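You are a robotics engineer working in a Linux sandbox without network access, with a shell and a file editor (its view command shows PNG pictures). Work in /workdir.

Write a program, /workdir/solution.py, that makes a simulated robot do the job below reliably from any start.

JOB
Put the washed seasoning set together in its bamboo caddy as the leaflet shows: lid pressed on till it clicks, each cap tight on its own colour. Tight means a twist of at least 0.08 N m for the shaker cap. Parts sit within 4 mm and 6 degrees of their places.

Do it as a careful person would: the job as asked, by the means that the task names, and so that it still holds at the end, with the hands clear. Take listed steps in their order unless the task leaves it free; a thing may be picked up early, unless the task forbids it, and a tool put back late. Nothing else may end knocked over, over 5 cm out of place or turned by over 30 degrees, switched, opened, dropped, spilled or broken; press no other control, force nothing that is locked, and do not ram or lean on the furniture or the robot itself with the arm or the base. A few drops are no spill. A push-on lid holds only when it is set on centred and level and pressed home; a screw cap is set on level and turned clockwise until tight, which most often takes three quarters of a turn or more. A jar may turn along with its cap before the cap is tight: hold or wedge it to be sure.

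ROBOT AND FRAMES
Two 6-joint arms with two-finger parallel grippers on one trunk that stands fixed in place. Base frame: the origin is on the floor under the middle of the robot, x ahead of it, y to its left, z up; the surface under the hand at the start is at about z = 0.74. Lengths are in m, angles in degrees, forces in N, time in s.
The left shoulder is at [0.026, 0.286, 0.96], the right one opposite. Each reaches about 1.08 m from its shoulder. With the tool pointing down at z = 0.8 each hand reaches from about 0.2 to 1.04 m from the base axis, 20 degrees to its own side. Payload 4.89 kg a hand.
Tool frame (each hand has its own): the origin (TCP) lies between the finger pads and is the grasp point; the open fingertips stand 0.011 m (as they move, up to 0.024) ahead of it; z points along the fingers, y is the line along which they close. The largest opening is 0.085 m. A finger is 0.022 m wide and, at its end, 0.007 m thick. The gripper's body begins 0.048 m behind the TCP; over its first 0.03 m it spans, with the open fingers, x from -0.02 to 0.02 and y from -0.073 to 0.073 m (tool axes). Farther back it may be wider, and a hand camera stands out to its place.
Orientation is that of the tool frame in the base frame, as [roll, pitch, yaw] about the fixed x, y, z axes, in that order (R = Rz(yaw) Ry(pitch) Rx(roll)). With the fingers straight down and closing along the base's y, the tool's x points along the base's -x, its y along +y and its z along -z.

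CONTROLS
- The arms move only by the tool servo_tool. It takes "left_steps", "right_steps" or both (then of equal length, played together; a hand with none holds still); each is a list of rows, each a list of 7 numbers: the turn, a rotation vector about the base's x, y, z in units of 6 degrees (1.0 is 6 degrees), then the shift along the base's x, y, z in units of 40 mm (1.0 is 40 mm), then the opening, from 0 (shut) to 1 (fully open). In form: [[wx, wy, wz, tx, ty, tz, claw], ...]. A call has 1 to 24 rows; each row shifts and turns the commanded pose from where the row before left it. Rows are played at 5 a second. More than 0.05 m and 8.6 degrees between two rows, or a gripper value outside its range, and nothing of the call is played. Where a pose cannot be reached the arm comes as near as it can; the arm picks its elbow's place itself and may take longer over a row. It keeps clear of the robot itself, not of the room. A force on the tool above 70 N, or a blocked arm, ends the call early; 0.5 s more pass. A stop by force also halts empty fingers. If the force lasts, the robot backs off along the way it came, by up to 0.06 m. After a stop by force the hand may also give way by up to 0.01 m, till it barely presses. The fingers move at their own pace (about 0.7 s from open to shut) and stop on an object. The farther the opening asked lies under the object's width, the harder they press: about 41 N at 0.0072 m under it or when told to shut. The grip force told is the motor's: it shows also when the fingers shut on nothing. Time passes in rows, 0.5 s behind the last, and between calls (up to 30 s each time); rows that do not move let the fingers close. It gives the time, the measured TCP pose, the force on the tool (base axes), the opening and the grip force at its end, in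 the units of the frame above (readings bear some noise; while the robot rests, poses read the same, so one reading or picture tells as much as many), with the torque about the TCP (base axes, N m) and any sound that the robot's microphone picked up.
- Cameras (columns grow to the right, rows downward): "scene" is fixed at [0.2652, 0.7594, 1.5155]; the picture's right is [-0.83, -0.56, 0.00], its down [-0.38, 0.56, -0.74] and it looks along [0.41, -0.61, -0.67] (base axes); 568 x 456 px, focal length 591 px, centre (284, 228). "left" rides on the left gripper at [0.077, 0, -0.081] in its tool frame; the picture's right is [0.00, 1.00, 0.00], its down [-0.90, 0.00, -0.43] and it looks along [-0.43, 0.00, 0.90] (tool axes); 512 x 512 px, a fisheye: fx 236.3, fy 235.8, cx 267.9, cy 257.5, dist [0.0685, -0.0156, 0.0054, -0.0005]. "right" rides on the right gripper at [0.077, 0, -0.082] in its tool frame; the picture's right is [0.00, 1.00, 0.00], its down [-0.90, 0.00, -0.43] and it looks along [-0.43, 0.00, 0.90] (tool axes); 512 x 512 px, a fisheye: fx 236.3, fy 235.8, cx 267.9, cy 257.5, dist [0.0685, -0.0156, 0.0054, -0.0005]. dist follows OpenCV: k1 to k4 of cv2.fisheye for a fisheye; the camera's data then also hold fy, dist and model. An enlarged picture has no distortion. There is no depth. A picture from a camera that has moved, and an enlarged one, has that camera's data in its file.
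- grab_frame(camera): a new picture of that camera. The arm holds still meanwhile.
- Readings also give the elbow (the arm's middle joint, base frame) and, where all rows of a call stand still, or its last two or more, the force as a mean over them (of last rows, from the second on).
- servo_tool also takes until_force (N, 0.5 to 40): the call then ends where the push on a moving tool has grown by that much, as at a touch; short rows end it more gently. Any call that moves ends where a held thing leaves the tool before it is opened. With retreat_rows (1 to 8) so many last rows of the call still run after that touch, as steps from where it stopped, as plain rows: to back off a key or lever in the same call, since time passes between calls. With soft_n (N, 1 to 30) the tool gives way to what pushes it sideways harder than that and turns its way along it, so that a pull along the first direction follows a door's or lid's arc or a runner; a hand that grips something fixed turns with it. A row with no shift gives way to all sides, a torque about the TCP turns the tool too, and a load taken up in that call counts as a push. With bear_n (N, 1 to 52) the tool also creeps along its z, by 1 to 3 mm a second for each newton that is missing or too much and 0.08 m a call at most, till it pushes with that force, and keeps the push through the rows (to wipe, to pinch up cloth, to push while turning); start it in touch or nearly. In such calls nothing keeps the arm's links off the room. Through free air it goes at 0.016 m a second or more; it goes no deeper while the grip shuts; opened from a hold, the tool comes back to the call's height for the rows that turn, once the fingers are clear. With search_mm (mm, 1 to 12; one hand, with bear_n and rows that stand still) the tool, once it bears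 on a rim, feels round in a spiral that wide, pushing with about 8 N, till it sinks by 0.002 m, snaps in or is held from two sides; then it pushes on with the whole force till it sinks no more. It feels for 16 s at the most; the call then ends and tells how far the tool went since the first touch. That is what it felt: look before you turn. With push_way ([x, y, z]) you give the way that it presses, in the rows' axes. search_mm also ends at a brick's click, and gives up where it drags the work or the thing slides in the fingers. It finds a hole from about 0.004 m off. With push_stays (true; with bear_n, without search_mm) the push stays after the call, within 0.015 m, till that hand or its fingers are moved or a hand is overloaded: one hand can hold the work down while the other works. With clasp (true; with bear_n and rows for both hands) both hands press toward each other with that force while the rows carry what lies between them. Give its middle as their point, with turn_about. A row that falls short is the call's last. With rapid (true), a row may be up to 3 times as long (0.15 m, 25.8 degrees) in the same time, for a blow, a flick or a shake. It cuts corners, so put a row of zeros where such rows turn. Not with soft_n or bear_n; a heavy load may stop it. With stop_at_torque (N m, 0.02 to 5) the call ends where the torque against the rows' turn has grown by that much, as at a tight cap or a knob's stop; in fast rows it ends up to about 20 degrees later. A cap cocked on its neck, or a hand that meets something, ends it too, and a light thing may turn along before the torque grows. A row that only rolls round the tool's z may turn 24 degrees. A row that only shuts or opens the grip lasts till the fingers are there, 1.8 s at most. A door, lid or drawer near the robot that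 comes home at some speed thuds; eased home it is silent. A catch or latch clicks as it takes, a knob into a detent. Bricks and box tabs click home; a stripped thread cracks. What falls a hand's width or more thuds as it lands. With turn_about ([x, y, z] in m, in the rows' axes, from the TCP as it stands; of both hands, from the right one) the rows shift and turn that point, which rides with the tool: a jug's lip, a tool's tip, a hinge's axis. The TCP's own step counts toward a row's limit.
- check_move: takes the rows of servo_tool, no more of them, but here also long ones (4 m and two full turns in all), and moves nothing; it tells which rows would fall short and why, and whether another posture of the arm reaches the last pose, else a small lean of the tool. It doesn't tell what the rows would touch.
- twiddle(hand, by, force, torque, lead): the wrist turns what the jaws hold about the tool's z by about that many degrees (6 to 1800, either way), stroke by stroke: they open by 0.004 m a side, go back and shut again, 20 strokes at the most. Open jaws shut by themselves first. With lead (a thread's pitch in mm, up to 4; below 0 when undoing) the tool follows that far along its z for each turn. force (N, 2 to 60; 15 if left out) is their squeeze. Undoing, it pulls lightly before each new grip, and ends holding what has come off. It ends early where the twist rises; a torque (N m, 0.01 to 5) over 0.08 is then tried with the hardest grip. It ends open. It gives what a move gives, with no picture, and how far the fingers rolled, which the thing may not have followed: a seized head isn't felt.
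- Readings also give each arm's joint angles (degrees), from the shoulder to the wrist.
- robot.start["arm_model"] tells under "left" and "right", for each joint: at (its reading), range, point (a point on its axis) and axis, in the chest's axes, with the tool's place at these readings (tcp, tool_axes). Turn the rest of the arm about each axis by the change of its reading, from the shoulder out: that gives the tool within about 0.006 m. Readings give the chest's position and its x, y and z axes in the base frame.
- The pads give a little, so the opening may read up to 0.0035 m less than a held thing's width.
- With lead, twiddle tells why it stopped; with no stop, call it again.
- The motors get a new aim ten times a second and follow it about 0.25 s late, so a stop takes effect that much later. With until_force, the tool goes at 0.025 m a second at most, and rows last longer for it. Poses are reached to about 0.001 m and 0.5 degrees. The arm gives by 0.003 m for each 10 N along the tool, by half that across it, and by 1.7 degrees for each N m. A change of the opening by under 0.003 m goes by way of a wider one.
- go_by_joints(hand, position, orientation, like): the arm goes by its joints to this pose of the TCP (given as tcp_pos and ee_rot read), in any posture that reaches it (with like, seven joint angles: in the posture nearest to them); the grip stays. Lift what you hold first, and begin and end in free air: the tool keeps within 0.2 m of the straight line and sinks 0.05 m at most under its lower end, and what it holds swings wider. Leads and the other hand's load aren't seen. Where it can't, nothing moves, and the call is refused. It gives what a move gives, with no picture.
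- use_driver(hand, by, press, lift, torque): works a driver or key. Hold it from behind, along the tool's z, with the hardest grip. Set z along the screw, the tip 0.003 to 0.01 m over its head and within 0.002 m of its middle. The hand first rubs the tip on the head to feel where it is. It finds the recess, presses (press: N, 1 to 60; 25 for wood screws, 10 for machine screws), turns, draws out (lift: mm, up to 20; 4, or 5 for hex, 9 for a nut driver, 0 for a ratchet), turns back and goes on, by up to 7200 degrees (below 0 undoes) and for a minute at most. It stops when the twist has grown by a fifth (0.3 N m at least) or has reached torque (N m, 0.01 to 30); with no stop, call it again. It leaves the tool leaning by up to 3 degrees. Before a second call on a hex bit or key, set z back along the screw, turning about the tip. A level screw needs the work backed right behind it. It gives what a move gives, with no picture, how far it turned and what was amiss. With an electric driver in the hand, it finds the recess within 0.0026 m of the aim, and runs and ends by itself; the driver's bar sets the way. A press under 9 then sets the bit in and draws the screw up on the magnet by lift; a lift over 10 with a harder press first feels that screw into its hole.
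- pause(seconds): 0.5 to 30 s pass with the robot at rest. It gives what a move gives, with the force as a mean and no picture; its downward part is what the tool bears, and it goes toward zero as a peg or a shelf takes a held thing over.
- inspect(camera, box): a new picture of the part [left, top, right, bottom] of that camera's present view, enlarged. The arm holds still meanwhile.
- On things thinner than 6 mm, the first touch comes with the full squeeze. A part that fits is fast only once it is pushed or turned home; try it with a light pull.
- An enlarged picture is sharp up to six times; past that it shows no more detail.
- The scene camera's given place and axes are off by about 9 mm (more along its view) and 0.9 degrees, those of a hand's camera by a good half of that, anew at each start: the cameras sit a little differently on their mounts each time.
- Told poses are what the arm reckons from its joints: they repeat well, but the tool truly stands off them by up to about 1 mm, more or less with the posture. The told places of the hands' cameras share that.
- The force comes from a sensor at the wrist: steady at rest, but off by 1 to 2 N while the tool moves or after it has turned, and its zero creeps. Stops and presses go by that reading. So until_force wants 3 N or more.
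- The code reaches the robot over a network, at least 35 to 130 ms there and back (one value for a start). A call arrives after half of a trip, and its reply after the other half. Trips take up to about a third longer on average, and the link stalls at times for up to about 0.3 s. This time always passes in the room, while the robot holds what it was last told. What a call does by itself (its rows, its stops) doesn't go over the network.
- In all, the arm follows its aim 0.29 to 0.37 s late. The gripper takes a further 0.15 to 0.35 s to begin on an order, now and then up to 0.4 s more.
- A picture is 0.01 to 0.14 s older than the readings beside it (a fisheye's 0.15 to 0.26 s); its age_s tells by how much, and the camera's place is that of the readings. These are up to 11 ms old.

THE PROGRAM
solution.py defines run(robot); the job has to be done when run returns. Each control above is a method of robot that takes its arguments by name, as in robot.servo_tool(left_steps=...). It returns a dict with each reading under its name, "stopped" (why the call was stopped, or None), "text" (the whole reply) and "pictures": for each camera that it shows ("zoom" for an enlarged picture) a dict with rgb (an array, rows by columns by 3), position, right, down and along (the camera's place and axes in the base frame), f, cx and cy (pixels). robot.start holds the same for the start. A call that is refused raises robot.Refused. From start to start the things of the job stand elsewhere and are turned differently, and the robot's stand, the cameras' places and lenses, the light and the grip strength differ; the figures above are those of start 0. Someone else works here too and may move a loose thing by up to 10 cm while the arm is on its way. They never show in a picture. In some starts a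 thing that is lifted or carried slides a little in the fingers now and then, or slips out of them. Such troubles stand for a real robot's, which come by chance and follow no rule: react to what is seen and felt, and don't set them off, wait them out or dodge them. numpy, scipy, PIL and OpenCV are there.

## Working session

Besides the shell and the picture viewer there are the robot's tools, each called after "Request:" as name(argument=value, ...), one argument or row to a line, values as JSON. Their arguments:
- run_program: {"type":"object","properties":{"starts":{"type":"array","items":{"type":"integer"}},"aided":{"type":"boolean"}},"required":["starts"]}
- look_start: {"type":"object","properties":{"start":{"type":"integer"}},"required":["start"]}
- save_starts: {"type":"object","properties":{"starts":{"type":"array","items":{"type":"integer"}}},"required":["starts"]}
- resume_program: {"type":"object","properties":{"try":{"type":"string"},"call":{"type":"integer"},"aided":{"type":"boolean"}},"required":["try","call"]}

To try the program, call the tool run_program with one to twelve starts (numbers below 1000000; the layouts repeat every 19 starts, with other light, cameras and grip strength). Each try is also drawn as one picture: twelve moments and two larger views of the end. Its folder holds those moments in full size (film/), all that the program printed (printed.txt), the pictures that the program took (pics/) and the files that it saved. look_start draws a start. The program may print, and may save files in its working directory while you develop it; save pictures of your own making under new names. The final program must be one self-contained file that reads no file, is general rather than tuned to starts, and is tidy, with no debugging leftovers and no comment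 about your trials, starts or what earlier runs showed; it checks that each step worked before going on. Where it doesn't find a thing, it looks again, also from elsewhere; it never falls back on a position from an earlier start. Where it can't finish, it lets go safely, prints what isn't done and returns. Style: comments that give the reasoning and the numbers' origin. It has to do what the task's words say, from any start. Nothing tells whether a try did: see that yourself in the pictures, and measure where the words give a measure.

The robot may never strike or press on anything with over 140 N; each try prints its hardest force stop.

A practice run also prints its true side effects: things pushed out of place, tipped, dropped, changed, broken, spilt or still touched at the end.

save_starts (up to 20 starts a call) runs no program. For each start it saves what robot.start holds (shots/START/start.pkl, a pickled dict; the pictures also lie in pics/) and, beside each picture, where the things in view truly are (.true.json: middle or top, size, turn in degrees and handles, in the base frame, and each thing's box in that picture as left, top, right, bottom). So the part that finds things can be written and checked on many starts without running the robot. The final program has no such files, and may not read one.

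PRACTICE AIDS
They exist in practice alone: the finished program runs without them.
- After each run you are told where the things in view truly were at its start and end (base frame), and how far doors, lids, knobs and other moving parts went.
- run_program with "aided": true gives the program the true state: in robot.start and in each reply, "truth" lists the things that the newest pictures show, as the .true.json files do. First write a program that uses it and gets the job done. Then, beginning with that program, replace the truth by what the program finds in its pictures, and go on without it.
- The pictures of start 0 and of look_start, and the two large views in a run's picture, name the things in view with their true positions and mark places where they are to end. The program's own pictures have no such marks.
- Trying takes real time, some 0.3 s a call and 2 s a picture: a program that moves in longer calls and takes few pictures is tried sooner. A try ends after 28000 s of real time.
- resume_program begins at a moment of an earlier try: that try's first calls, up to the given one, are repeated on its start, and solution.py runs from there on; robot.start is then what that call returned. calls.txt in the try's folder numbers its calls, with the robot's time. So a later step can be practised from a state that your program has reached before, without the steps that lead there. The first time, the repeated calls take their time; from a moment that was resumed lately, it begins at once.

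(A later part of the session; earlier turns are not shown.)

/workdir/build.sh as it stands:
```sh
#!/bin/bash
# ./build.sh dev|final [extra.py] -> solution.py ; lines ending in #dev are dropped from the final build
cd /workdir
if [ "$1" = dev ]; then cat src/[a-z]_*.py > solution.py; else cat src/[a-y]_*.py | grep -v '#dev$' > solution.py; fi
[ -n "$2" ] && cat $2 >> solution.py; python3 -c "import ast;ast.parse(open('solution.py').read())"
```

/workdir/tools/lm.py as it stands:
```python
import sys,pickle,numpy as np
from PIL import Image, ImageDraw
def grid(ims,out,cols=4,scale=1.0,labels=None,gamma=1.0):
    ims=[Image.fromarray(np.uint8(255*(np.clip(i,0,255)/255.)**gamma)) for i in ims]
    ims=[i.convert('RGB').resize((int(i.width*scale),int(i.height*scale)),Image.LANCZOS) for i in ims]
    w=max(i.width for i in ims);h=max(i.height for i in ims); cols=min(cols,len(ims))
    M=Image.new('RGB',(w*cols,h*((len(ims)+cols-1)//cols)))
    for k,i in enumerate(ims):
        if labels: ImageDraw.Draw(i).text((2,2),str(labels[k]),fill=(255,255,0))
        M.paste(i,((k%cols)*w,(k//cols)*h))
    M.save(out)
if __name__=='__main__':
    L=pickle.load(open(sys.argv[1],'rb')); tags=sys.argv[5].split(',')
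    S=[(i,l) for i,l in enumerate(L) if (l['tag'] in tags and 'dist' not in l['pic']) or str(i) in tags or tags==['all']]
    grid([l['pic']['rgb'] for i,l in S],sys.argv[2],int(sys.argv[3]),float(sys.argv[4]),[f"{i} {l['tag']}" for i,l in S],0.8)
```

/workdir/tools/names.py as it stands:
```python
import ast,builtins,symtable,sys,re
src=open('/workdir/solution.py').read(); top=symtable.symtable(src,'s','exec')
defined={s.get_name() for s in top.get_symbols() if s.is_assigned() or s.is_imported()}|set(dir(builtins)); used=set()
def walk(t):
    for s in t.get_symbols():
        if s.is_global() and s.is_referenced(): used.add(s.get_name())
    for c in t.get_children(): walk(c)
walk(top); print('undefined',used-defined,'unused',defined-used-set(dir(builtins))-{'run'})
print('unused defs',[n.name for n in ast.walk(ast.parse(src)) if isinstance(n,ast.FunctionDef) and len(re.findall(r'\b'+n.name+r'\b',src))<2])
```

```bash
cd /workdir; ./build.sh dev; python3 tools/names.py; cat tools/lib.py; cat tools/sum.py; cat tools/mv.py
```

```text
undefined set() unused set()
unused defs ['__getattr__']
import pickle,json,sys,time,types,glob,os
sys.path.insert(0,'/workdir/tools')
for f in sorted(glob.glob('/workdir/src/[a-y]_*.py')): exec(compile(open(f).read(),f,'exec'))
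from lm import grid
np.set_printoptions(suppress=True,linewidth=200,precision=3)
def note(*a): pass
def mkview(r):
    if r['pic']['rgb'].ndim<3: r['pic']['rgb']=cv2.imdecode(r['pic']['rgb'],1)
    return View(r['pic'],r['tool'],r['mount'],r['opening'])
def world(r):
    c=Thing('caddy',CADDY); T=[c,Thing('leaflet',LEAFLET)]+leaflet_steps(c)
    for t,p,f,se in zip(T,r['world'],r['found'],r['seated']): t.pose,t.found,t.seated=p,f,se
    return T
def overlay(view,items,scale=2,gamma=0.8,covers=()):
    im=np.uint8(255*(np.clip(view.rgb,0,255)/255)**gamma)
    im=cv2.resize(im,None,fx=scale,fy=scale,interpolation=cv2.INTER_CUBIC)
    for shape,pose,col in items:
        try: o=Outline(view,shape,pose,covers)
        except Exception as e: print(e); continue
        for p in o.pixels:
            cv2.circle(im,tuple(int(round(v*16)) for v in (p+0.5)*scale-0.5),24,col,-1,cv2.LINE_AA,4)
    return im
def D(a,b): return (change_between(a,b)*[1e3,1e3,1e3,57.3,57.3,57.3]).round(1)
NAMES={'tub':'clear tub','dipper':'little dipper','lid':'tub lid','green shaker':'peppercorn shaker','yellow shaker':'cumin shaker','red shaker':'chilli shaker','green cap':'shaker cap','yellow cap':'shaker cap','red cap':'shaker cap','caddy':'bamboo caddy'}
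def truth(s):
    s%=19; T={}
    for c in ('scene','left','right'):
        for t in json.load(open(f'/workdir/shots/{s}/pics/000_{c}.true.json'))['things']: T[(t['name'],tuple(t['centre']))]=t
    T=list(T.values())
    if s==8: T.append(dict(name='bamboo caddy',centre=[0.89,0.047,0.752],yaw=-90))
    if s==16: T.append(dict(name='bamboo caddy',centre=[0.84,0.047,0.752],yaw=-90))
    return T
import sys,re,glob,numpy as np
def vec(l):
    m=re.findall(r'\[([-\d\. e]+)\]',l); return np.array(m[0].split(),float) if m else None
for d in sorted(glob.glob(f'/workdir/runs/{sys.argv[1]}_*')):
    if sys.argv[2:] and d.split('start')[-1] not in sys.argv[2:]: continue
    L=open(d+'/log.txt').read().split('\n'); out=[]; turns=[]; last=None
    for l in L:
        n=l.split(' ')[0][1:]; b=l.split('] ',1)[-1].strip()
        if b.startswith('TROUBLE'): out.append(f"{n}:T({b[8:].replace('stopped in ','').replace('; the commanded pose is now the measured one','')[:60]})")
        elif b.startswith('RECOVERED'): out.append('REC '+b[10:])
        elif b.startswith('mount') and float(b.split(']')[1].split()[0])>1: out.append(n+':'+b[:70])
        elif re.match(r'v\d+ (held|meas|near)',b):
            sh=float(re.search(r' (\d\.\d\d) ',b).group(1)); v=vec(b)
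            if sh<0.68 and 'near' not in b or sh<0.4 or ('held' in b and (np.abs(v[:3]).max()>2.5 or np.abs(v[3:]).max()>2)): out.append(' '.join(b.split()))
        elif b.startswith('down') and not b.startswith('down 0 True'): out.append(n+':'+' '.join(b.split()[:3]))
        elif b.startswith('slid') and float(b.split()[1])>2.5: out.append(n+':'+b)
        elif b.startswith('screw'): last=b.split()[1]
        elif b.startswith(('PLAN','END')):
            if last: turns.append(last); last=None
        elif b.startswith('review'):
            v=vec(b)
            if v is None or np.hypot(*v[:2])>2.2 or abs(v[2])>1 or np.abs(v[3:]).max()>3.2: out.append(' '.join(b.split()))
        elif b.startswith('!') and 'torque grew' not in b and 'left the tool' not in b and "['heard: snap']" not in b: out.append(n+':'+b[:100])
        elif b.startswith('!') and 'thud' in b: out.append(n+':thud')
        elif 'Traceback' in b: out.append('CRASH')
    print(d.split('/')[-1],'turns',*turns,'|',' | '.join(out))
exec(open('/workdir/tools/lib.py').read())
out,cols,size=sys.argv[1],int(sys.argv[2]),int(sys.argv[3]); ims=[]
for a in sys.argv[4:]:
    run,s,i=a.split(':'); r=pickle.load(open(f'/workdir/runs/{run}_start{s}/views.pkl','rb'))[int(i)]
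    v=mkview(r); T=world(r); th=T[r['index']]
    cov=v.in_front(th.kind,r['pose'],[t for t in T if t.found and t is not th]) if r['tag']!='held' else ()
    im=overlay(v,[(th.kind.shape,r['pose'],(255,0,255))],scale=size/v.rgb.shape[0],covers=cov)
    im=cv2.resize(im,(size,size)); cv2.putText(im,f"{a} {r['share']:.2f}",(5,20),0,0.6,(255,255,0),1); ims.append(im)
while len(ims)%cols: ims.append(ims[0]*0)
cv2.imwrite(f'/workdir/v/{out}.png',np.vstack([np.hstack(ims[i:i+cols]) for i in range(0,len(ims),cols)])[...,::-1])
```

Request:
run_program(
  starts=[82,83,84,85,86,87,88,89,90,91,92,93],
)

```text
start 82: the program ran to its end; ended at 825 s after 464 calls; force stops 0; side effects: none; picture: runs/026_start82/film.png
truly, at the start (base frame, m): clear tub middle [0.872, 0.402, 0.776], turned -86.0 degrees; dipper well middle [0.66, 0.546, 0.763], turned -168.0 degrees; corner cup middle [0.815, -0.039, 0.765], turned -119.0 degrees; corner cup middle [0.92, -0.053, 0.765], turned -101.0 degrees; corner cup middle [0.693, -0.141, 0.765], turned -41.0 degrees; corner cup middle [0.963, -0.192, 0.765], turned 40.0 degrees; little dipper middle [0.613, 0.264, 0.77], turned 177.0 degrees; seal frame middle [0.654, 0.38, 0.745], turned -101.0 degrees; chilli shaker middle [0.799, -0.203, 0.78], turned -100.0 degrees; cumin shaker middle [0.754, -0.299, 0.78], turned -22.0 degrees; peppercorn shaker middle [0.685, -0.253, 0.78], turned -106.0 degrees; tub lid middle [0.823, 0.614, 0.756], turned -31.0 degrees; shaker cap middle [0.641, -0.038, 0.748], turned -153.0 degrees; shaker cap middle [0.574, -0.041, 0.748], turned -125.0 degrees; shaker cap middle [0.579, 0.158, 0.748], turned -157.0 degrees
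truly, at the end (base frame, m): clear tub middle [0.791, 0.184, 0.784], turned -91.0 degrees; dipper well middle [0.791, 0.184, 0.775], turned 180.0 degrees; corner cup middle [0.824, 0.15, 0.777], turned -91.0 degrees; corner cup middle [0.758, 0.15, 0.777], turned 179.0 degrees; corner cup middle [0.824, 0.216, 0.777], turned -1.0 degrees; corner cup middle [0.758, 0.218, 0.777], turned 90.0 degrees; seal frame middle [0.791, 0.183, 0.819], turned -90.0 degrees; chilli shaker middle [0.855, 0.062, 0.788], turned -90.0 degrees; cumin shaker middle [0.791, 0.062, 0.788], turned 0.0 degrees; peppercorn shaker middle [0.727, 0.063, 0.788], turned -91.0 degrees; tub lid middle [0.791, 0.184, 0.834], turned -90.0 degrees; shaker cap middle [0.855, 0.062, 0.825], turned 42.0 degrees; shaker cap middle [0.791, 0.062, 0.825], turned 70.0 degrees; shaker cap middle [0.727, 0.063, 0.825], turned 7.0 degrees; bamboo caddy middle [0.791, 0.148, 0.752], turned -90.0 degrees

start 83: the program ran to its end; ended at 948 s after 525 calls; force stops 0; side effects: none; picture: runs/026_start83/film.png
truly, at the start (base frame, m): clear tub middle [0.86, 0.205, 0.776], turned -94.0 degrees; dipper well middle [0.636, -0.098, 0.763], turned -100.0 degrees; corner cup middle [0.917, -0.235, 0.765], turned 76.0 degrees; corner cup middle [0.581, -0.485, 0.765], turned -68.0 degrees; corner cup middle [0.741, -0.236, 0.765], turned 91.0 degrees; corner cup middle [0.709, -0.351, 0.765], turned 107.0 degrees; little dipper middle [0.79, -0.319, 0.77], turned 82.0 degrees; seal frame middle [0.649, 0.161, 0.745], turned -91.0 degrees; chilli shaker middle [0.781, -0.484, 0.78], turned 171.0 degrees; cumin shaker middle [0.8, -0.385, 0.78], turned 164.0 degrees; peppercorn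 shaker middle [0.897, -0.382, 0.78], turned 133.0 degrees; tub lid middle [0.774, 0.438, 0.756], turned -133.0 degrees; shaker cap middle [0.601, -0.308, 0.748], turned -33.0 degrees; shaker cap middle [0.65, -0.025, 0.748], turned -32.0 degrees; shaker cap middle [0.568, -0.124, 0.748], turned 136.0 degrees; bamboo caddy middle [0.79, -0.053, 0.752], turned -90.0 degrees
truly, at the end (base frame, m): clear tub middle [0.791, -0.015, 0.784], turned -91.0 degrees; dipper well middle [0.791, -0.015, 0.775], turned -90.0 degrees; corner cup middle [0.825, 0.018, 0.777], turned 0.0 degrees; corner cup middle [0.824, -0.049, 0.777], turned -91.0 degrees; corner cup middle [0.758, 0.019, 0.777], turned 89.0 degrees; corner cup middle [0.757, -0.048, 0.777], turned 180.0 degrees; little dipper middle [0.792, -0.014, 0.788], turned -90.0 degrees; seal frame middle [0.792, -0.016, 0.819], turned -90.0 degrees; chilli shaker middle [0.855, -0.137, 0.788], turned 180.0 degrees; cumin shaker middle [0.791, -0.138, 0.788], turned 179.0 degrees; peppercorn shaker middle [0.727, -0.137, 0.788], turned 179.0 degrees; tub lid middle [0.791, -0.015, 0.834], turned 180.0 degrees; shaker cap middle [0.855, -0.137, 0.825], turned 162.0 degrees; shaker cap middle [0.791, -0.138, 0.825], turned 133.0 degrees; shaker cap middle [0.727, -0.137, 0.825], turned -44.0 degrees
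Trouble: the seal frame is not where it was.
Trouble: stopped in row 9 (left hand): the held thing left the tool; the commanded pose is now the measured one.

start 84: the program ran to its end; ended at 992 s after 565 calls; force stops 0; side effects: none; picture: runs/026_start84/film.png
truly, at the start (base frame, m): clear tub middle [0.976, 0.323, 0.776], turned 137.0 degrees; dipper well middle [0.73, 0.067, 0.763], turned 51.0 degrees; corner cup middle [1.009, -0.256, 0.765], turned 39.0 degrees; corner cup middle [0.651, -0.148, 0.765], turned 91.0 degrees; corner cup middle [0.834, -0.129, 0.765], turned 101.0 degrees; corner cup middle [0.758, -0.293, 0.765], turned -65.0 degrees; little dipper middle [0.748, 0.01, 0.77], turned 140.0 degrees; seal frame middle [0.731, 0.314, 0.745], turned -102.0 degrees; chilli shaker middle [1.024, -0.426, 0.78], turned -43.0 degrees; cumin shaker middle [0.865, -0.331, 0.78], turned -94.0 degrees; peppercorn shaker middle [0.736, -0.39, 0.78], turned -21.0 degrees; tub lid middle [0.924, 0.584, 0.756], turned 75.0 degrees; shaker cap middle [0.931, -0.156, 0.748], turned -22.0 degrees; shaker cap middle [0.744, -0.133, 0.748], turned -2.0 degrees; shaker cap middle [0.671, -0.301, 0.748], turned -156.0 degrees
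truly, at the end (base frame, m): clear tub middle [0.892, 0.084, 0.784], turned 88.0 degrees; dipper well middle [0.893, 0.084, 0.775], turned 88.0 degrees; corner cup middle [0.859, 0.052, 0.777], turned 178.0 degrees; corner cup middle [0.925, 0.05, 0.777], turned -92.0 degrees; corner cup middle [0.927, 0.117, 0.777], turned -2.0 degrees; corner cup middle [0.861, 0.119, 0.777], turned 88.0 degrees; little dipper middle [0.893, 0.084, 0.788], turned -92.0 degrees; seal frame middle [0.892, 0.084, 0.819], turned -92.0 degrees; chilli shaker middle [0.953, -0.039, 0.788], turned -2.0 degrees; cumin shaker middle [0.889, -0.037, 0.788], turned -92.0 degrees; peppercorn shaker middle [0.825, -0.035, 0.788], turned -2.0 degrees; tub lid middle [0.892, 0.084, 0.834], turned -2.0 degrees; shaker cap middle [0.953, -0.039, 0.825], turned 156.0 degrees; shaker cap middle [0.889, -0.037, 0.825], turned 176.0 degrees; shaker cap middle [0.825, -0.035, 0.825], turned 37.0 degrees

start 85: the program ran to its end; ended at 853 s after 467 calls; force stops 0; side effects: none; picture: runs/026_start85/film.png
truly, at the start (base frame, m): clear tub middle [0.841, 0.277, 0.776], turned -69.0 degrees; dipper well middle [0.572, 0.036, 0.763], turned 152.0 degrees; corner cup middle [0.667, -0.328, 0.765], turned -125.0 degrees; corner cup middle [0.838, -0.134, 0.765], turned 51.0 degrees; corner cup middle [0.682, -0.171, 0.765], turned 11.0 degrees; corner cup middle [0.601, -0.05, 0.765], turned 178.0 degrees; little dipper middle [0.932, 0.04, 0.77], turned 89.0 degrees; seal frame middle [0.633, 0.267, 0.745], turned -89.0 degrees; chilli shaker middle [0.845, -0.286, 0.78], turned 41.0 degrees; cumin shaker middle [0.953, -0.314, 0.78], turned 27.0 degrees;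 peppercorn shaker middle [0.732, -0.495, 0.78], turned 45.0 degrees; tub lid middle [0.677, 0.475, 0.756], turned 106.0 degrees; shaker cap middle [0.932, -0.187, 0.748], turned -161.0 degrees; shaker cap middle [0.563, -0.154, 0.748], turned 100.0 degrees; shaker cap middle [0.581, -0.226, 0.748], turned 67.0 degrees; bamboo caddy middle [0.79, 0.047, 0.752], turned -90.0 degrees
truly, at the end (base frame, m): clear tub middle [0.79, 0.085, 0.784], turned -91.0 degrees; corner cup middle [0.822, 0.051, 0.777], turned -91.0 degrees; corner cup middle [0.757, 0.118, 0.777], turned 89.0 degrees; corner cup middle [0.823, 0.118, 0.777], turned -1.0 degrees; corner cup middle [0.757, 0.052, 0.777], turned 179.0 degrees; little dipper middle [0.788, 0.084, 0.788], turned -90.0 degrees; seal frame middle [0.79, 0.085, 0.819], turned -91.0 degrees; chilli shaker middle [0.855, -0.038, 0.788], turned 89.0 degrees; cumin shaker middle [0.791, -0.038, 0.788], turned 90.0 degrees; peppercorn shaker middle [0.727, -0.038, 0.788], turned 90.0 degrees; tub lid middle [0.79, 0.085, 0.834], turned 90.0 degrees; shaker cap middle [0.855, -0.038, 0.825], turned 34.0 degrees; shaker cap middle [0.791, -0.038, 0.825], turned -66.0 degrees; shaker cap middle [0.727, -0.038, 0.825], turned -98.0 degrees

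start 86: the program ran to its end; ended at 923 s after 504 calls; force stops 0; side effects: none; picture: runs/026_start86/film.png
truly, at the start (base frame, m): clear tub middle [0.864, 0.399, 0.776], turned -91.0 degrees; dipper well middle [0.931, 0.013, 0.763], turned 25.0 degrees; corner cup middle [0.931, -0.074, 0.765], turned -163.0 degrees; corner cup middle [0.752, -0.315, 0.765], turned -90.0 degrees; corner cup middle [0.806, -0.208, 0.765], turned -162.0 degrees; corner cup middle [0.687, -0.182, 0.765], turned 46.0 degrees; little dipper middle [0.653, 0.214, 0.77], turned -170.0 degrees; seal frame middle [0.687, 0.413, 0.745], turned 2.0 degrees; chilli shaker middle [0.562, -0.271, 0.78], turned 35.0 degrees; cumin shaker middle [0.568, -0.065, 0.78], turned -105.0 degrees; peppercorn shaker middle [0.616, 0.098, 0.78], turned -89.0 degrees; tub lid middle [0.659, 0.626, 0.756], turned -142.0 degrees; shaker cap middle [0.773, -0.093, 0.748], turned 42.0 degrees; shaker cap middle [0.933, -0.318, 0.748], turned 178.0 degrees; shaker cap middle [0.593, 0.184, 0.748], turned 18.0 degrees; bamboo caddy middle [0.79, 0.147, 0.752], turned -90.0 degrees
truly, at the end (base frame, m): clear tub middle [0.791, 0.184, 0.784], turned -90.0 degrees; dipper well middle [0.791, 0.184, 0.775], turned -90.0 degrees; corner cup middle [0.757, 0.151, 0.777], turned 180.0 degrees; corner cup middle [0.824, 0.151, 0.777], turned -90.0 degrees; corner cup middle [0.757, 0.218, 0.777], turned 90.0 degrees; corner cup middle [0.824, 0.217, 0.777], turned 0.0 degrees; seal frame middle [0.791, 0.184, 0.819], turned 0.0 degrees; chilli shaker middle [0.855, 0.062, 0.788], turned 90.0 degrees; cumin shaker middle [0.791, 0.062, 0.788], turned -90.0 degrees; peppercorn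 shaker middle [0.727, 0.062, 0.788], turned -90.0 degrees; tub lid middle [0.791, 0.184, 0.834], turned 180.0 degrees; shaker cap middle [0.855, 0.062, 0.825], turned -122.0 degrees; shaker cap middle [0.791, 0.062, 0.825], turned 28.0 degrees; shaker cap middle [0.727, 0.062, 0.825], turned -162.0 degrees; bamboo caddy middle [0.791, 0.148, 0.752], turned -90.0 degrees
Trouble: the green cap is not where it was.

start 87: the program ran to its end; ended at 842 s after 462 calls; force stops 0; side effects: none; picture: runs/026_start87/film.png
truly, at the start (base frame, m): clear tub middle [0.8, 0.323, 0.776], turned -95.0 degrees; dipper well middle [0.582, 0.083, 0.763], turned 170.0 degrees; corner cup middle [0.822, -0.074, 0.765], turned -85.0 degrees; corner cup middle [0.931, -0.297, 0.765], turned -86.0 degrees; corner cup middle [0.616, -0.142, 0.765], turned 29.0 degrees; corner cup middle [0.555, -0.312, 0.765], turned 179.0 degrees; little dipper middle [0.558, -0.026, 0.77], turned 82.0 degrees; seal frame middle [0.604, 0.328, 0.745], turned -92.0 degrees; chilli shaker middle [1.01, -0.186, 0.78], turned 85.0 degrees; cumin shaker middle [0.652, -0.325, 0.78], turned 24.0 degrees; peppercorn shaker middle [0.846, -0.413, 0.78], turned 66.0 degrees; tub lid middle [0.814, 0.555, 0.756], turned -118.0 degrees; shaker cap middle [0.645, -0.012, 0.748], turned 63.0 degrees; shaker cap middle [0.735, -0.104, 0.748], turned -77.0 degrees; shaker cap middle [0.893, -0.15, 0.748], turned -9.0 degrees; bamboo caddy middle [0.79, 0.097, 0.752], turned -90.0 degrees
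truly, at the end (base frame, m): clear tub middle [0.789, 0.135, 0.784], turned -90.0 degrees; corner cup middle [0.823, 0.168, 0.777], turned -1.0 degrees; corner cup middle [0.755, 0.102, 0.777], turned 180.0 degrees; corner cup middle [0.755, 0.169, 0.777], turned 89.0 degrees; corner cup middle [0.822, 0.101, 0.777], turned -90.0 degrees; little dipper middle [0.788, 0.135, 0.788], turned -91.0 degrees; seal frame middle [0.789, 0.136, 0.819], turned -90.0 degrees; chilli shaker middle [0.854, 0.012, 0.788], turned 89.0 degrees; cumin shaker middle [0.79, 0.012, 0.788], turned 90.0 degrees; peppercorn shaker middle [0.726, 0.013, 0.788], turned 89.0 degrees; tub lid middle [0.789, 0.135, 0.834], turned 180.0 degrees; shaker cap middle [0.854, 0.012, 0.825], turned -103.0 degrees; shaker cap middle [0.79, 0.012, 0.825], turned 117.0 degrees; shaker cap middle [0.726, 0.013, 0.825], turned -175.0 degrees

start 88: the program ran to its end; ended at 838 s after 487 calls; force stops 0; side effects: none; picture: runs/026_start88/film.png
truly, at the start (base frame, m): clear tub middle [0.859, 0.317, 0.776], turned -56.0 degrees; dipper well middle [0.678, 0.033, 0.763], turned 56.0 degrees; corner cup middle [0.919, -0.16, 0.765], turned -127.0 degrees; corner cup middle [0.75, -0.471, 0.765], turned 47.0 degrees; corner cup middle [0.816, -0.164, 0.765], turned -174.0 degrees; corner cup middle [0.678, -0.156, 0.765], turned -98.0 degrees; little dipper middle [0.728, -0.28, 0.77], turned -133.0 degrees; seal frame middle [0.657, 0.338, 0.745], turned 74.0 degrees; chilli shaker middle [0.691, -0.374, 0.78], turned 101.0 degrees; cumin shaker middle [0.898, -0.43, 0.78], turned 71.0 degrees; peppercorn shaker middle [0.882, -0.337, 0.78], turned -156.0 degrees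; tub lid middle [0.724, 0.555, 0.756], turned -178.0 degrees; shaker cap middle [0.629, -0.066, 0.748], turned -91.0 degrees; shaker cap middle [0.641, -0.269, 0.748], turned -46.0 degrees; shaker cap middle [0.814, -0.253, 0.748], turned 53.0 degrees; bamboo caddy middle [0.84, 0.047, 0.752], turned -90.0 degrees
truly, at the end (base frame, m): clear tub middle [0.838, 0.086, 0.784], turned -90.0 degrees; dipper well middle [0.839, 0.086, 0.775], turned 90.0 degrees; corner cup middle [0.805, 0.053, 0.777], turned 180.0 degrees; corner cup middle [0.872, 0.119, 0.777], turned -1.0 degrees; corner cup middle [0.805, 0.119, 0.777], turned 90.0 degrees; corner cup middle [0.872, 0.053, 0.777], turned -90.0 degrees; little dipper middle [0.838, 0.086, 0.788], turned -91.0 degrees; seal frame middle [0.838, 0.086, 0.819], turned 90.0 degrees; chilli shaker middle [0.901, -0.038, 0.788], turned 90.0 degrees; cumin shaker middle [0.838, -0.037, 0.788], turned 89.0 degrees; peppercorn shaker middle [0.774, -0.037, 0.788], turned -91.0 degrees; tub lid middle [0.838, 0.086, 0.834], turned 179.0 degrees; shaker cap middle [0.901, -0.038, 0.825], turned 89.0 degrees; shaker cap middle [0.838, -0.037, 0.825], turned 147.0 degrees; shaker cap middle [0.774, -0.037, 0.825], turned -114.0 degrees

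start 89: the program ran to its end; ended at 257 s after 130 calls; force stops 0; side effects: none; picture: runs/026_start89/film.png
truly, at the start (base frame, m): clear tub middle [0.787, 0.264, 0.776], turned 90.0 degrees; dipper well middle [0.62, -0.031, 0.763], turned -172.0 degrees; corner cup middle [0.858, -0.14, 0.765], turned -120.0 degrees; corner cup middle [0.801, -0.443, 0.765], turned -78.0 degrees; corner cup middle [0.628, 0.056, 0.765], turned -73.0 degrees; corner cup middle [0.737, -0.228, 0.765], turned 135.0 degrees; little dipper middle [0.59, -0.153, 0.77], turned 170.0 degrees; seal frame middle [0.603, 0.278, 0.745], turned 76.0 degrees; chilli shaker middle [0.618, -0.345, 0.78], turned -73.0 degrees; cumin shaker middle [0.636, -0.095, 0.78], turned -104.0 degrees; peppercorn shaker middle [0.712, -0.385, 0.78], turned -88.0 degrees; tub lid middle [0.925, 0.47, 0.756], turned 94.0 degrees; shaker cap middle [0.722, -0.127, 0.748], turned 132.0 degrees; shaker cap middle [0.899, -0.33, 0.748], turned -103.0 degrees; shaker cap middle [0.637, -0.452, 0.748], turned -119.0 degrees; bamboo caddy middle [0.79, 0.047, 0.752], turned -90.0 degrees
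truly, at the end (base frame, m): clear tub middle [0.787, 0.264, 0.776], turned 90.0 degrees; dipper well middle [0.62, -0.031, 0.763], turned -172.0 degrees; corner cup middle [0.858, -0.14, 0.765], turned -120.0 degrees; corner cup middle [0.801, -0.443, 0.765], turned -78.0 degrees; corner cup middle [0.628, 0.056, 0.765], turned -73.0 degrees; corner cup middle [0.737, -0.228, 0.765], turned 135.0 degrees; little dipper middle [0.59, -0.153, 0.77], turned 170.0 degrees; seal frame middle [0.603, 0.278, 0.745], turned 76.0 degrees; chilli shaker middle [0.618, -0.345, 0.78], turned -73.0 degrees; cumin shaker middle [0.636, -0.095, 0.78], turned -104.0 degrees; peppercorn shaker middle [0.712, -0.385, 0.78], turned -88.0 degrees; tub lid middle [0.925, 0.47, 0.756], turned 94.0 degrees; shaker cap middle [0.722, -0.127, 0.748], turned 132.0 degrees; shaker cap middle [0.899, -0.33, 0.748], turned -103.0 degrees; shaker cap middle [0.637, -0.452, 0.748], turned -119.0 degrees
Stopped: the yellow shaker is nowhere to be seen. Not done: tub, dipper well, corner cup, corner cup, corner cup, corner cup, dipper, seal frame, lid, green shaker, yellow shaker, red shaker, green cap, yellow cap, red cap.

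start 90: the program ran to its end; ended at 881 s after 480 calls; force stops 0; side effects: none; picture: runs/026_start90/film.png
truly, at the start (base frame, m): clear tub middle [0.869, 0.379, 0.776], turned 82.0 degrees; dipper well middle [0.656, 0.079, 0.763], turned -164.0 degrees; corner cup middle [0.734, -0.043, 0.765], turned 172.0 degrees; corner cup middle [0.634, -0.364, 0.765], turned -56.0 degrees; corner cup middle [0.949, -0.149, 0.765], turned -76.0 degrees; corner cup middle [0.793, -0.222, 0.765], turned 99.0 degrees; little dipper middle [0.642, 0.015, 0.77], turned 126.0 degrees; seal frame middle [0.627, 0.361, 0.745], turned -86.0 degrees; chilli shaker middle [0.636, -0.179, 0.78], turned 7.0 degrees; cumin shaker middle [0.59, -0.054, 0.78], turned 169.0 degrees; peppercorn shaker middle [0.773, -0.123, 0.78], turned -15.0 degrees; tub lid middle [0.68, 0.591, 0.756], turned -105.0 degrees; shaker cap middle [0.708, -0.118, 0.748], turned -16.0 degrees; shaker cap middle [0.602, 0.174, 0.748], turned -106.0 degrees; shaker cap middle [0.576, 0.022, 0.748], turned 175.0 degrees; bamboo caddy middle [0.79, 0.147, 0.752], turned -90.0 degrees
truly, at the end (base frame, m): clear tub middle [0.791, 0.183, 0.784], turned 90.0 degrees; corner cup middle [0.757, 0.15, 0.777], turned 179.0 degrees; corner cup middle [0.823, 0.15, 0.777], turned -90.0 degrees; seal frame middle [0.791, 0.183, 0.819], turned -90.0 degrees; chilli shaker middle [0.854, 0.062, 0.788], turned 0.0 degrees; cumin shaker middle [0.79, 0.062, 0.788], turned 179.0 degrees; peppercorn shaker middle [0.726, 0.062, 0.788], turned 0.0 degrees; tub lid middle [0.791, 0.183, 0.834], turned -180.0 degrees; shaker cap middle [0.854, 0.062, 0.825], turned 178.0 degrees;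 shaker cap middle [0.79, 0.062, 0.825], turned 74.0 degrees; bamboo caddy middle [0.79, 0.148, 0.752], turned -90.0 degrees
Trouble: the red shaker has slipped out.

start 91: the program ran to its end; ended at 937 s after 526 calls; force stops 0; side effects: none; picture: runs/026_start91/film.png
truly, at the start (base frame, m): clear tub middle [0.915, 0.333, 0.776], turned -14.0 degrees; dipper well middle [0.725, 0.164, 0.763], turned -163.0 degrees; corner cup middle [0.804, -0.202, 0.765], turned -176.0 degrees; corner cup middle [0.734, 0.025, 0.765], turned -23.0 degrees; corner cup middle [0.733, -0.105, 0.765], turned 73.0 degrees; corner cup middle [0.765, -0.418, 0.765], turned 156.0 degrees; little dipper middle [1.043, -0.051, 0.77], turned -61.0 degrees; seal frame middle [0.72, 0.314, 0.745], turned -97.0 degrees; chilli shaker middle [1.003, -0.308, 0.78], turned -12.0 degrees; cumin shaker middle [0.919, -0.223, 0.78], turned 21.0 degrees; peppercorn shaker middle [0.675, -0.294, 0.78], turned 132.0 degrees; tub lid middle [0.796, 0.556, 0.756], turned 26.0 degrees; shaker cap middle [0.898, -0.069, 0.748], turned 118.0 degrees; shaker cap middle [0.717, -0.215, 0.748], turned -14.0 degrees; shaker cap middle [0.788, -0.301, 0.748], turned 43.0 degrees; bamboo caddy middle [0.89, 0.097, 0.752], turned -90.0 degrees
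truly, at the end (base frame, m): clear tub middle [0.891, 0.135, 0.784], turned -1.0 degrees; corner cup middle [0.858, 0.103, 0.777], turned 179.0 degrees; corner cup middle [0.926, 0.167, 0.777], turned -1.0 degrees; corner cup middle [0.924, 0.101, 0.777], turned -91.0 degrees; corner cup middle [0.859, 0.169, 0.777], turned 89.0 degrees; little dipper middle [0.892, 0.136, 0.788], turned -91.0 degrees; seal frame middle [0.891, 0.135, 0.819], turned -91.0 degrees; chilli shaker middle [0.954, 0.012, 0.788], turned 0.0 degrees; cumin shaker middle [0.89, 0.013, 0.788], turned 89.0 degrees; peppercorn shaker middle [0.826, 0.014, 0.788], turned 178.0 degrees; tub lid middle [0.891, 0.135, 0.834], turned -1.0 degrees; shaker cap middle [0.954, 0.012, 0.825], turned -62.0 degrees; shaker cap middle [0.89, 0.013, 0.825], turned -180.0 degrees; shaker cap middle [0.826, 0.014, 0.825], turned -122.0 degrees

start 92: the program ran to its end; ended at 918 s after 531 calls; force stops 0; side effects: none; picture: runs/026_start92/film.png
truly, at the start (base frame, m): clear tub middle [0.884, 0.3, 0.776], turned 113.0 degrees; dipper well middle [0.612, -0.107, 0.763], turned -21.0 degrees; corner cup middle [0.967, -0.141, 0.765], turned -91.0 degrees; corner cup middle [0.901, -0.441, 0.765], turned 46.0 degrees; corner cup middle [0.866, -0.194, 0.765], turned 96.0 degrees; corner cup middle [0.925, -0.315, 0.765], turned -150.0 degrees; little dipper middle [0.753, -0.151, 0.77], turned -34.0 degrees; seal frame middle [0.655, 0.27, 0.745], turned -95.0 degrees; chilli shaker middle [0.789, -0.223, 0.78], turned -172.0 degrees; cumin shaker middle [0.699, -0.117, 0.78], turned -96.0 degrees; peppercorn shaker middle [0.776, -0.312, 0.78], turned -163.0 degrees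; tub lid middle [0.749, 0.499, 0.756], turned 22.0 degrees; shaker cap middle [0.646, -0.204, 0.748], turned -34.0 degrees; shaker cap middle [0.721, -0.239, 0.748], turned 116.0 degrees; shaker cap middle [0.621, 0.151, 0.748], turned -35.0 degrees; bamboo caddy middle [0.84, 0.047, 0.752], turned -90.0 degrees
truly, at the end (base frame, m): clear tub middle [0.84, 0.085, 0.784], turned 89.0 degrees; dipper well middle [0.84, 0.085, 0.775], turned -1.0 degrees; corner cup middle [0.874, 0.118, 0.777], turned -1.0 degrees; corner cup middle [0.807, 0.119, 0.777], turned 90.0 degrees; corner cup middle [0.807, 0.052, 0.777], turned 179.0 degrees; corner cup middle [0.873, 0.051, 0.777], turned -91.0 degrees; little dipper middle [0.84, 0.084, 0.788], turned -91.0 degrees; seal frame middle [0.84, 0.085, 0.819], turned -91.0 degrees; chilli shaker middle [0.904, -0.037, 0.788], turned 179.0 degrees; cumin shaker middle [0.84, -0.038, 0.788], turned -90.0 degrees; peppercorn shaker middle [0.776, -0.037, 0.788], turned 180.0 degrees; tub lid middle [0.84, 0.085, 0.834], turned -1.0 degrees; shaker cap middle [0.904, -0.037, 0.825], turned 161.0 degrees; shaker cap middle [0.84, -0.038, 0.825], turned -48.0 degrees; shaker cap middle [0.776, -0.037, 0.825], turned 130.0 degrees
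Trouble: the dipper well is not where it was.

start 93: the program ran to its end; ended at 861 s after 486 calls; force stops 0; side effects: none; picture: runs/026_start93/film.png
truly, at the start (base frame, m): clear tub middle [0.805, 0.296, 0.776], turned 79.0 degrees; dipper well middle [0.615, 0.124, 0.763], turned 105.0 degrees; corner cup middle [0.631, -0.022, 0.765], turned -83.0 degrees; corner cup middle [0.833, -0.348, 0.765], turned 116.0 degrees; corner cup middle [0.622, -0.117, 0.765], turned -165.0 degrees; corner cup middle [0.561, -0.284, 0.765], turned 17.0 degrees; little dipper middle [0.932, 0.125, 0.77], turned 165.0 degrees; seal frame middle [0.619, 0.293, 0.745], turned -79.0 degrees; chilli shaker middle [0.716, -0.403, 0.78], turned -68.0 degrees; cumin shaker middle [0.742, -0.224, 0.78], turned -122.0 degrees; peppercorn shaker middle [0.839, -0.229, 0.78], turned -89.0 degrees; tub lid middle [0.772, 0.493, 0.756], turned -146.0 degrees; shaker cap middle [0.721, -0.327, 0.748], turned -109.0 degrees; shaker cap middle [0.633, 0.055, 0.748], turned -84.0 degrees; shaker cap middle [0.537, -0.121, 0.748], turned -128.0 degrees; bamboo caddy middle [0.79, 0.047, 0.752], turned -90.0 degrees
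truly, at the end (base frame, m): clear tub middle [0.792, 0.084, 0.784], turned 90.0 degrees; corner cup middle [0.826, 0.118, 0.777], turned 0.0 degrees; corner cup middle [0.759, 0.051, 0.777], turned -180.0 degrees; corner cup middle [0.826, 0.051, 0.777], turned -90.0 degrees; corner cup middle [0.76, 0.118, 0.777], turned 89.0 degrees; little dipper middle [0.792, 0.085, 0.788], turned -90.0 degrees; seal frame middle [0.792, 0.084, 0.819], turned -90.0 degrees; chilli shaker middle [0.855, -0.037, 0.788], turned 0.0 degrees; cumin shaker middle [0.791, -0.038, 0.788], turned -90.0 degrees; peppercorn shaker middle [0.727, -0.038, 0.788], turned -90.0 degrees; tub lid middle [0.792, 0.084, 0.834], turned -180.0 degrees; shaker cap middle [0.855, -0.037, 0.825], turned 85.0 degrees; shaker cap middle [0.791, -0.038, 0.825], turned 96.0 degrees; shaker cap middle [0.727, -0.038, 0.825], turned 66.0 degrees
```

```bash
cd /workdir; python3 tools/sum.py 026 | cut -c1-900; grep -E "shaker|hues|wide" runs/026_start89/log.txt | head -120
```

```text
026_start82 turns 543.4 544.3 543.3 | 124:down 1 True | v50 meas tub 0.66 [ 2.5 0.3 -0.2 -0.1 -0. -0.3] | v51 meas dipper well 0.00 [0. 0. 0. 0. 0. 0.]
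026_start83 turns 546.5 543.2 544.5 | v79 meas seal frame 0.24 [ 1.4 15.3 -0. 0. -0. -0.8] | v80 meas seal frame 0.25 [ 1.5 16. -0. -0. -0. -0.8] | 251:T(the seal frame is not where it was) | REC seal frame [0.651 0.227 0.745] 0.0 | 291:T(row 9 (left hand): the held thing left the tool) | REC lid [0.776 0.441 0.756] 0.0 | 488:down 1 True
026_start84 turns 544.8 543.2 542.8 | 404:down 1 True | 468:down 1 True
026_start85 turns 543.2 542.4 544.1 | 
026_start86 turns 544.1 545.3 542.9 | 318:down 1 True | 321:down 2 True | v93 meas green cap 0.00 [0. 0. 0. 0. 0. 0.] | v94 meas green cap 0.00 [0. 0. 0. 0. 0. 0.] | 352:T(the green cap is not where it was) | REC green cap [0.645 0.114 0.748] 0.0
026_start87 turns 544.0 545.4 544.1 | v61 meas dipper well 0.00 [0. 0. 0. 0. 0. 0.]
026_start88 turns 543.5 543.8 542.4 | 164:down 1 True
026_start89 turns | CRASH
026_start90 turns 544.8 544.5 544.4 | v83 held yellow shaker 0.97 [-0.3 0.6 4.9 0.1 0.2 0.1] | 322:T(the red shaker has slipped out) | REC red shaker [0.854 0.063 0.788] 0.0 | 442:down 1 True
026_start91 turns 544.1 544.0 548.3 | v53 meas tub 0.66 [ 2.3 -1. -0.1 -0.1 0. -0.4] | v54 meas dipper well 0.16 [ 0.5 0. 0.1 0. 0. -0.1] | v55 meas corner cup 0.00 [0. 0. 0. 0. 0. 0.] | v70 held dipper 0.00 [0. 0. 0. 0. 0. 0.] | v71 held dipper 0.00 [ 3.2 -0. -3.8 0. 0. 0. ] | v72 held dipper 0.00 [ 3.2 -0. -3.8 0. 0. 0. ]
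026_start92 turns 544.2 544.0 543.3 | v52 meas dipper well 0.00 [0. 0. 0. 0. 0. 0.] | v53 meas dipper well 0.00 [0. 0. 0. 0. 0. 0.] | 123:T(the dipper well is not where it was) | REC dipper well [ 0.67  -0.037  0.763] 0.0
026_start93 turns 544.2 544.0 544.7 | 
[5 9s]   v0 wide caddy 0.00 F ([0.0, 0.0, 0.0], 0)
[37 74s]   v11 wide caddy 0.00 F ([0.0, 0.0, 0.0], 0)
[44 74s]     hues 35.06703
[45 74s]     hues 3.690979
[48 92s]   v20 wide caddy 0.00 F ([0.0, 0.0, 0.0], 0)
[50 92s]     hues 34.21718
[50 92s]   v22 seek red shaker 0.21  ([1.012, 0.295, 0.743], 3)
[80 160s]   v31 wide caddy 0.00 F ([0.0, 0.0, 0.0], 0)
[82 160s]     hues 7.0417557
[82 160s]   v33 seek red shaker 0.83  ([0.619, -0.346, 0.739], 18)
[83 160s]     hues -21.728256
[83 160s]   v34 seek red shaker 0.30  ([1.037, -0.084, 0.743], 5)
[86 171s]   v35 wide caddy 0.00 F ([0.0, 0.0, 0.0], 0)
[88 171s]   v37 seek yellow shaker 0.85  ([0.713, -0.385, 0.74], 2)
[94 188s]   v39 wide caddy 0.00 F ([0.0, 0.0, 0.0], 0)
[95 188s]     hues 11.296783
[95 188s]   v40 seek yellow shaker 0.52  ([0.656, 0.803, 0.741], -18)
[98 195s]   v41 wide caddy 0.00 F ([0.0, 0.0, 0.0], 0)
[99 195s]     hues 44.23301
[99 195s]   v42 seek yellow shaker 0.31  ([0.633, 0.082, 0.742], 16)
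[102 201s]   v43 wide caddy 0.00 F ([0.0, 0.0, 0.0], 0)
[107 214s]   v44 wide caddy 0.00 F ([0.0, 0.0, 0.0], 0)
[108 214s]     hues 118.04678
[108 214s]   v45 seek yellow shaker 0.88  ([0.713, -0.385, 0.739], 2)
[111 220s]   v46 wide caddy 0.00 F ([0.0, 0.0, 0.0], 0)
[114 227s]   v47 wide caddy 0.00 F ([0.0, 0.0, 0.0], 0)
[115 227s]   v48 seek yellow shaker 0.51  ([0.756, 0.813, 0.741], -52)
[116 227s]   v49 seek yellow shaker 0.51  ([0.784, 0.776, 0.74], 39)
[119 233s]   v50 wide caddy 0.00 F ([0.0, 0.0, 0.0], 0)
[122 239s]   v51 wide caddy 0.00 F ([0.0, 0.0, 0.0], 0)
[127 251s]   v52 wide caddy 0.00 F ([0.0, 0.0, 0.0], 0)
[130 257s]   v53 wide caddy 0.00 F ([0.0, 0.0, 0.0], 0)
<run_path>.GiveUp: the yellow shaker is nowhere to be seen
```

View /workdir/runs/026_start90/film.png

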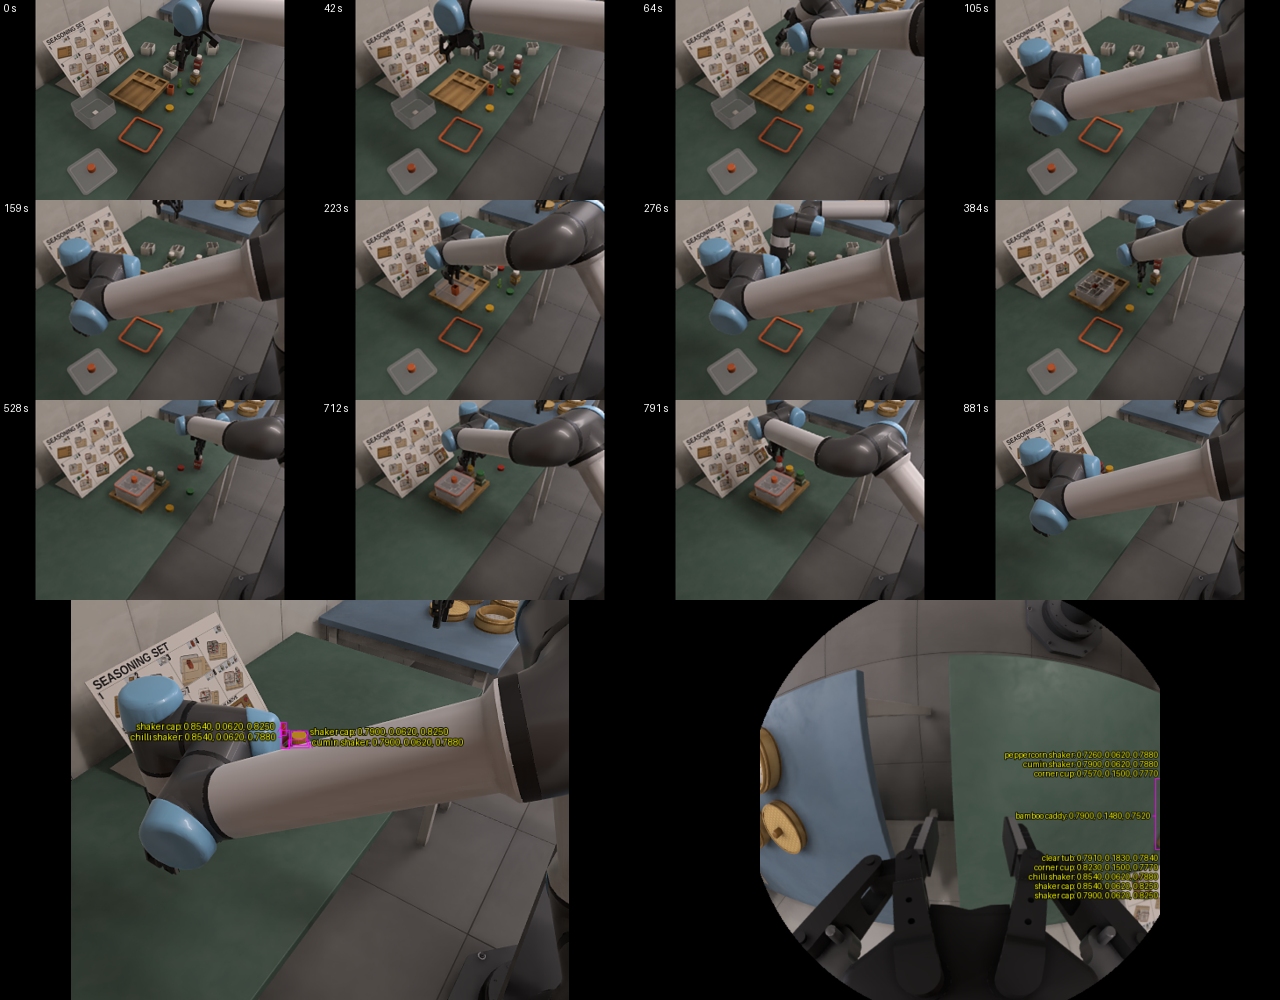

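```bash
cd /workdir; grep -vE "misses|cal " runs/026_start89/log.txt | head -70
```

```text
[5 9s]   v0 wide caddy 0.00 F ([0.0, 0.0, 0.0], 0)
[6 9s]   v1 seek caddy 0.98  ([0.796, 0.049, 0.742], -89)
[30 58s] mount left [-1.  -4.6  2.8  0.1 -0.1  0.7] 0.5 [ 76.81   0.01 -80.58] [ 0.5 -0.5  0.  -0.1  0.1  0. ]
[34 67s]   v10 leaf leaflet 0.99 F ([1.007, 0.102, 0.738], 4)
[37 74s]   v11 wide caddy 0.00 F ([0.0, 0.0, 0.0], 0)
[38 74s]   v12 seek tub 0.97  ([0.787, 0.264, 0.739], 0)
[39 74s]   v13 seek dipper well 0.99  ([0.619, -0.031, 0.741], 8)
[40 74s]   v14 seek corner cup 0.81  ([0.857, -0.141, 0.739], -120)
[41 74s]   v15 seek corner cup 0.84  ([0.627, 0.056, 0.74], -73)
[42 74s]   v16 seek corner cup 0.76  ([0.736, -0.228, 0.741], 135)
[43 74s]   v17 seek seal frame 1.00  ([0.602, 0.279, 0.74], -14)
[44 74s]     hues 35.06703
[44 74s]   v18 seek yellow cap 0.59  ([0.633, -0.093, 0.739], 0)
[45 74s]     hues 3.690979
[45 74s]   v19 seek red cap 1.00  ([0.721, -0.128, 0.739], 0)
[48 92s]   v20 wide caddy 0.00 F ([0.0, 0.0, 0.0], 0)
[49 92s]   v21 seek lid 1.00  ([0.926, 0.47, 0.74], 4)
[50 92s]     hues 34.21718
[50 92s]   v22 seek red shaker 0.21  ([1.012, 0.295, 0.743], 3)
[76 151s] mount right [-3.8 -3.1 -1.   0.2 -0.1  0.6] 0.51 [ 76.98   0.02 -82.16] [-0.5  0.7  0.4 -0.1  0.1 -0. ]
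[80 160s]   v31 wide caddy 0.00 F ([0.0, 0.0, 0.0], 0)
[81 160s]   v32 seek dipper 0.90  ([0.591, -0.154, 0.741], 171)
[82 160s]     hues 7.0417557
[82 160s]   v33 seek red shaker 0.83  ([0.619, -0.346, 0.739], 18)
[83 160s]     hues -21.728256
[83 160s]   v34 seek red shaker 0.30  ([1.037, -0.084, 0.743], 5)
[86 171s]   v35 wide caddy 0.00 F ([0.0, 0.0, 0.0], 0)
[87 171s]   v36 seek corner cup 0.99  ([0.801, -0.443, 0.74], -78)
[88 171s]   v37 seek yellow shaker 0.85  ([0.713, -0.385, 0.74], 2)
[89 171s]   v38 seek green cap 0.95  ([0.637, -0.453, 0.739], 0)
[94 188s]   v39 wide caddy 0.00 F ([0.0, 0.0, 0.0], 0)
[95 188s]     hues 11.296783
[95 188s]   v40 seek yellow shaker 0.52  ([0.656, 0.803, 0.741], -18)
[98 195s]   v41 wide caddy 0.00 F ([0.0, 0.0, 0.0], 0)
[99 195s]     hues 44.23301
[99 195s]   v42 seek yellow shaker 0.31  ([0.633, 0.082, 0.742], 16)
[102 201s]   v43 wide caddy 0.00 F ([0.0, 0.0, 0.0], 0)
[107 214s]   v44 wide caddy 0.00 F ([0.0, 0.0, 0.0], 0)
[108 214s]     hues 118.04678
[108 214s]   v45 seek yellow shaker 0.88  ([0.713, -0.385, 0.739], 2)
[111 220s]   v46 wide caddy 0.00 F ([0.0, 0.0, 0.0], 0)
[114 227s]   v47 wide caddy 0.00 F ([0.0, 0.0, 0.0], 0)
[115 227s]   v48 seek yellow shaker 0.51  ([0.756, 0.813, 0.741], -52)
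[116 227s]   v49 seek yellow shaker 0.51  ([0.784, 0.776, 0.74], 39)
[119 233s]   v50 wide caddy 0.00 F ([0.0, 0.0, 0.0], 0)
[122 239s]   v51 wide caddy 0.00 F ([0.0, 0.0, 0.0], 0)
[127 251s]   v52 wide caddy 0.00 F ([0.0, 0.0, 0.0], 0)
[130 257s]   v53 wide caddy 0.00 F ([0.0, 0.0, 0.0], 0)
[130 257s] Traceback (most recent call last):
  File "solution.py", line 2066, in run
    job.assemble()
    ~~~~~~~~~~~~^^
  File "solution.py", line 1703, in assemble
    self.find_missing()
    ~~~~~~~~~~~~~~~~~^^
  File "solution.py", line 1495, in find_missing
    raise GiveUp(f"the {missing[0].name} is nowhere to be seen")
<run_path>.GiveUp: the yellow shaker is nowhere to be seen

[130 257s] END real 406 cpu 61
```

```bash
cd /workdir; cat tools/margins.py; ls runs | sed 's/_start.*//' | uniq -c | tr '\n' ' '; python3 tools/mv.py a 3 400 026:89:18 026:89:37 026:89:40 026:82:50 026:82:51 026:91:70
```

```text
import re,glob,collections,sys
st=collections.defaultdict(list)
for f in sorted(glob.glob('runs/*/log.txt')):
    run=f.split('/')[1].replace('_start',':')
    if run[:3]<sys.argv[1]: continue
    L=open(f).read().split('\n'); held=None
    for i,l in enumerate(L):
        m=re.search(r' v(\d+) (leaf|cal|meas|held) (.*?) (\d\.\d\d) ',l)
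        if m:
            n=re.sub('green |yellow |red ','',m[3]); tag=m[2]
            if tag=='held' and ' held ' in L[i+1]: continue
            if tag=='meas': tag='base' if ' held ' in L[i-1] else 'take' if 'PLAN' in L[i-1] or 'near' in L[i-1] else 'rest'
            if float(m[4])>0.3: st[tag,n].append((float(m[4]),run+':'+m[1]))
        m=re.search(r'mount \w+ \[.*?\] ([\d.]+)',l)
        if m: st['miss',''].append((-float(m[1]),run))
for k,v in sorted(st.items()):
    v.sort(); print(*k,len(v),'med',v[len(v)//2][0],' '.join(f'{a}@{b}' for a,b in v[:4]))
      1 002       1 003       1 004       1 005       1 006       1 007       1 008       8 009       4 010       4 011       4 012       8 013      12 014      10 015       8 016      12 017       1 018      12 019       1 020       1 021       1 022       1 023       1 024      12 025      12 026 
```

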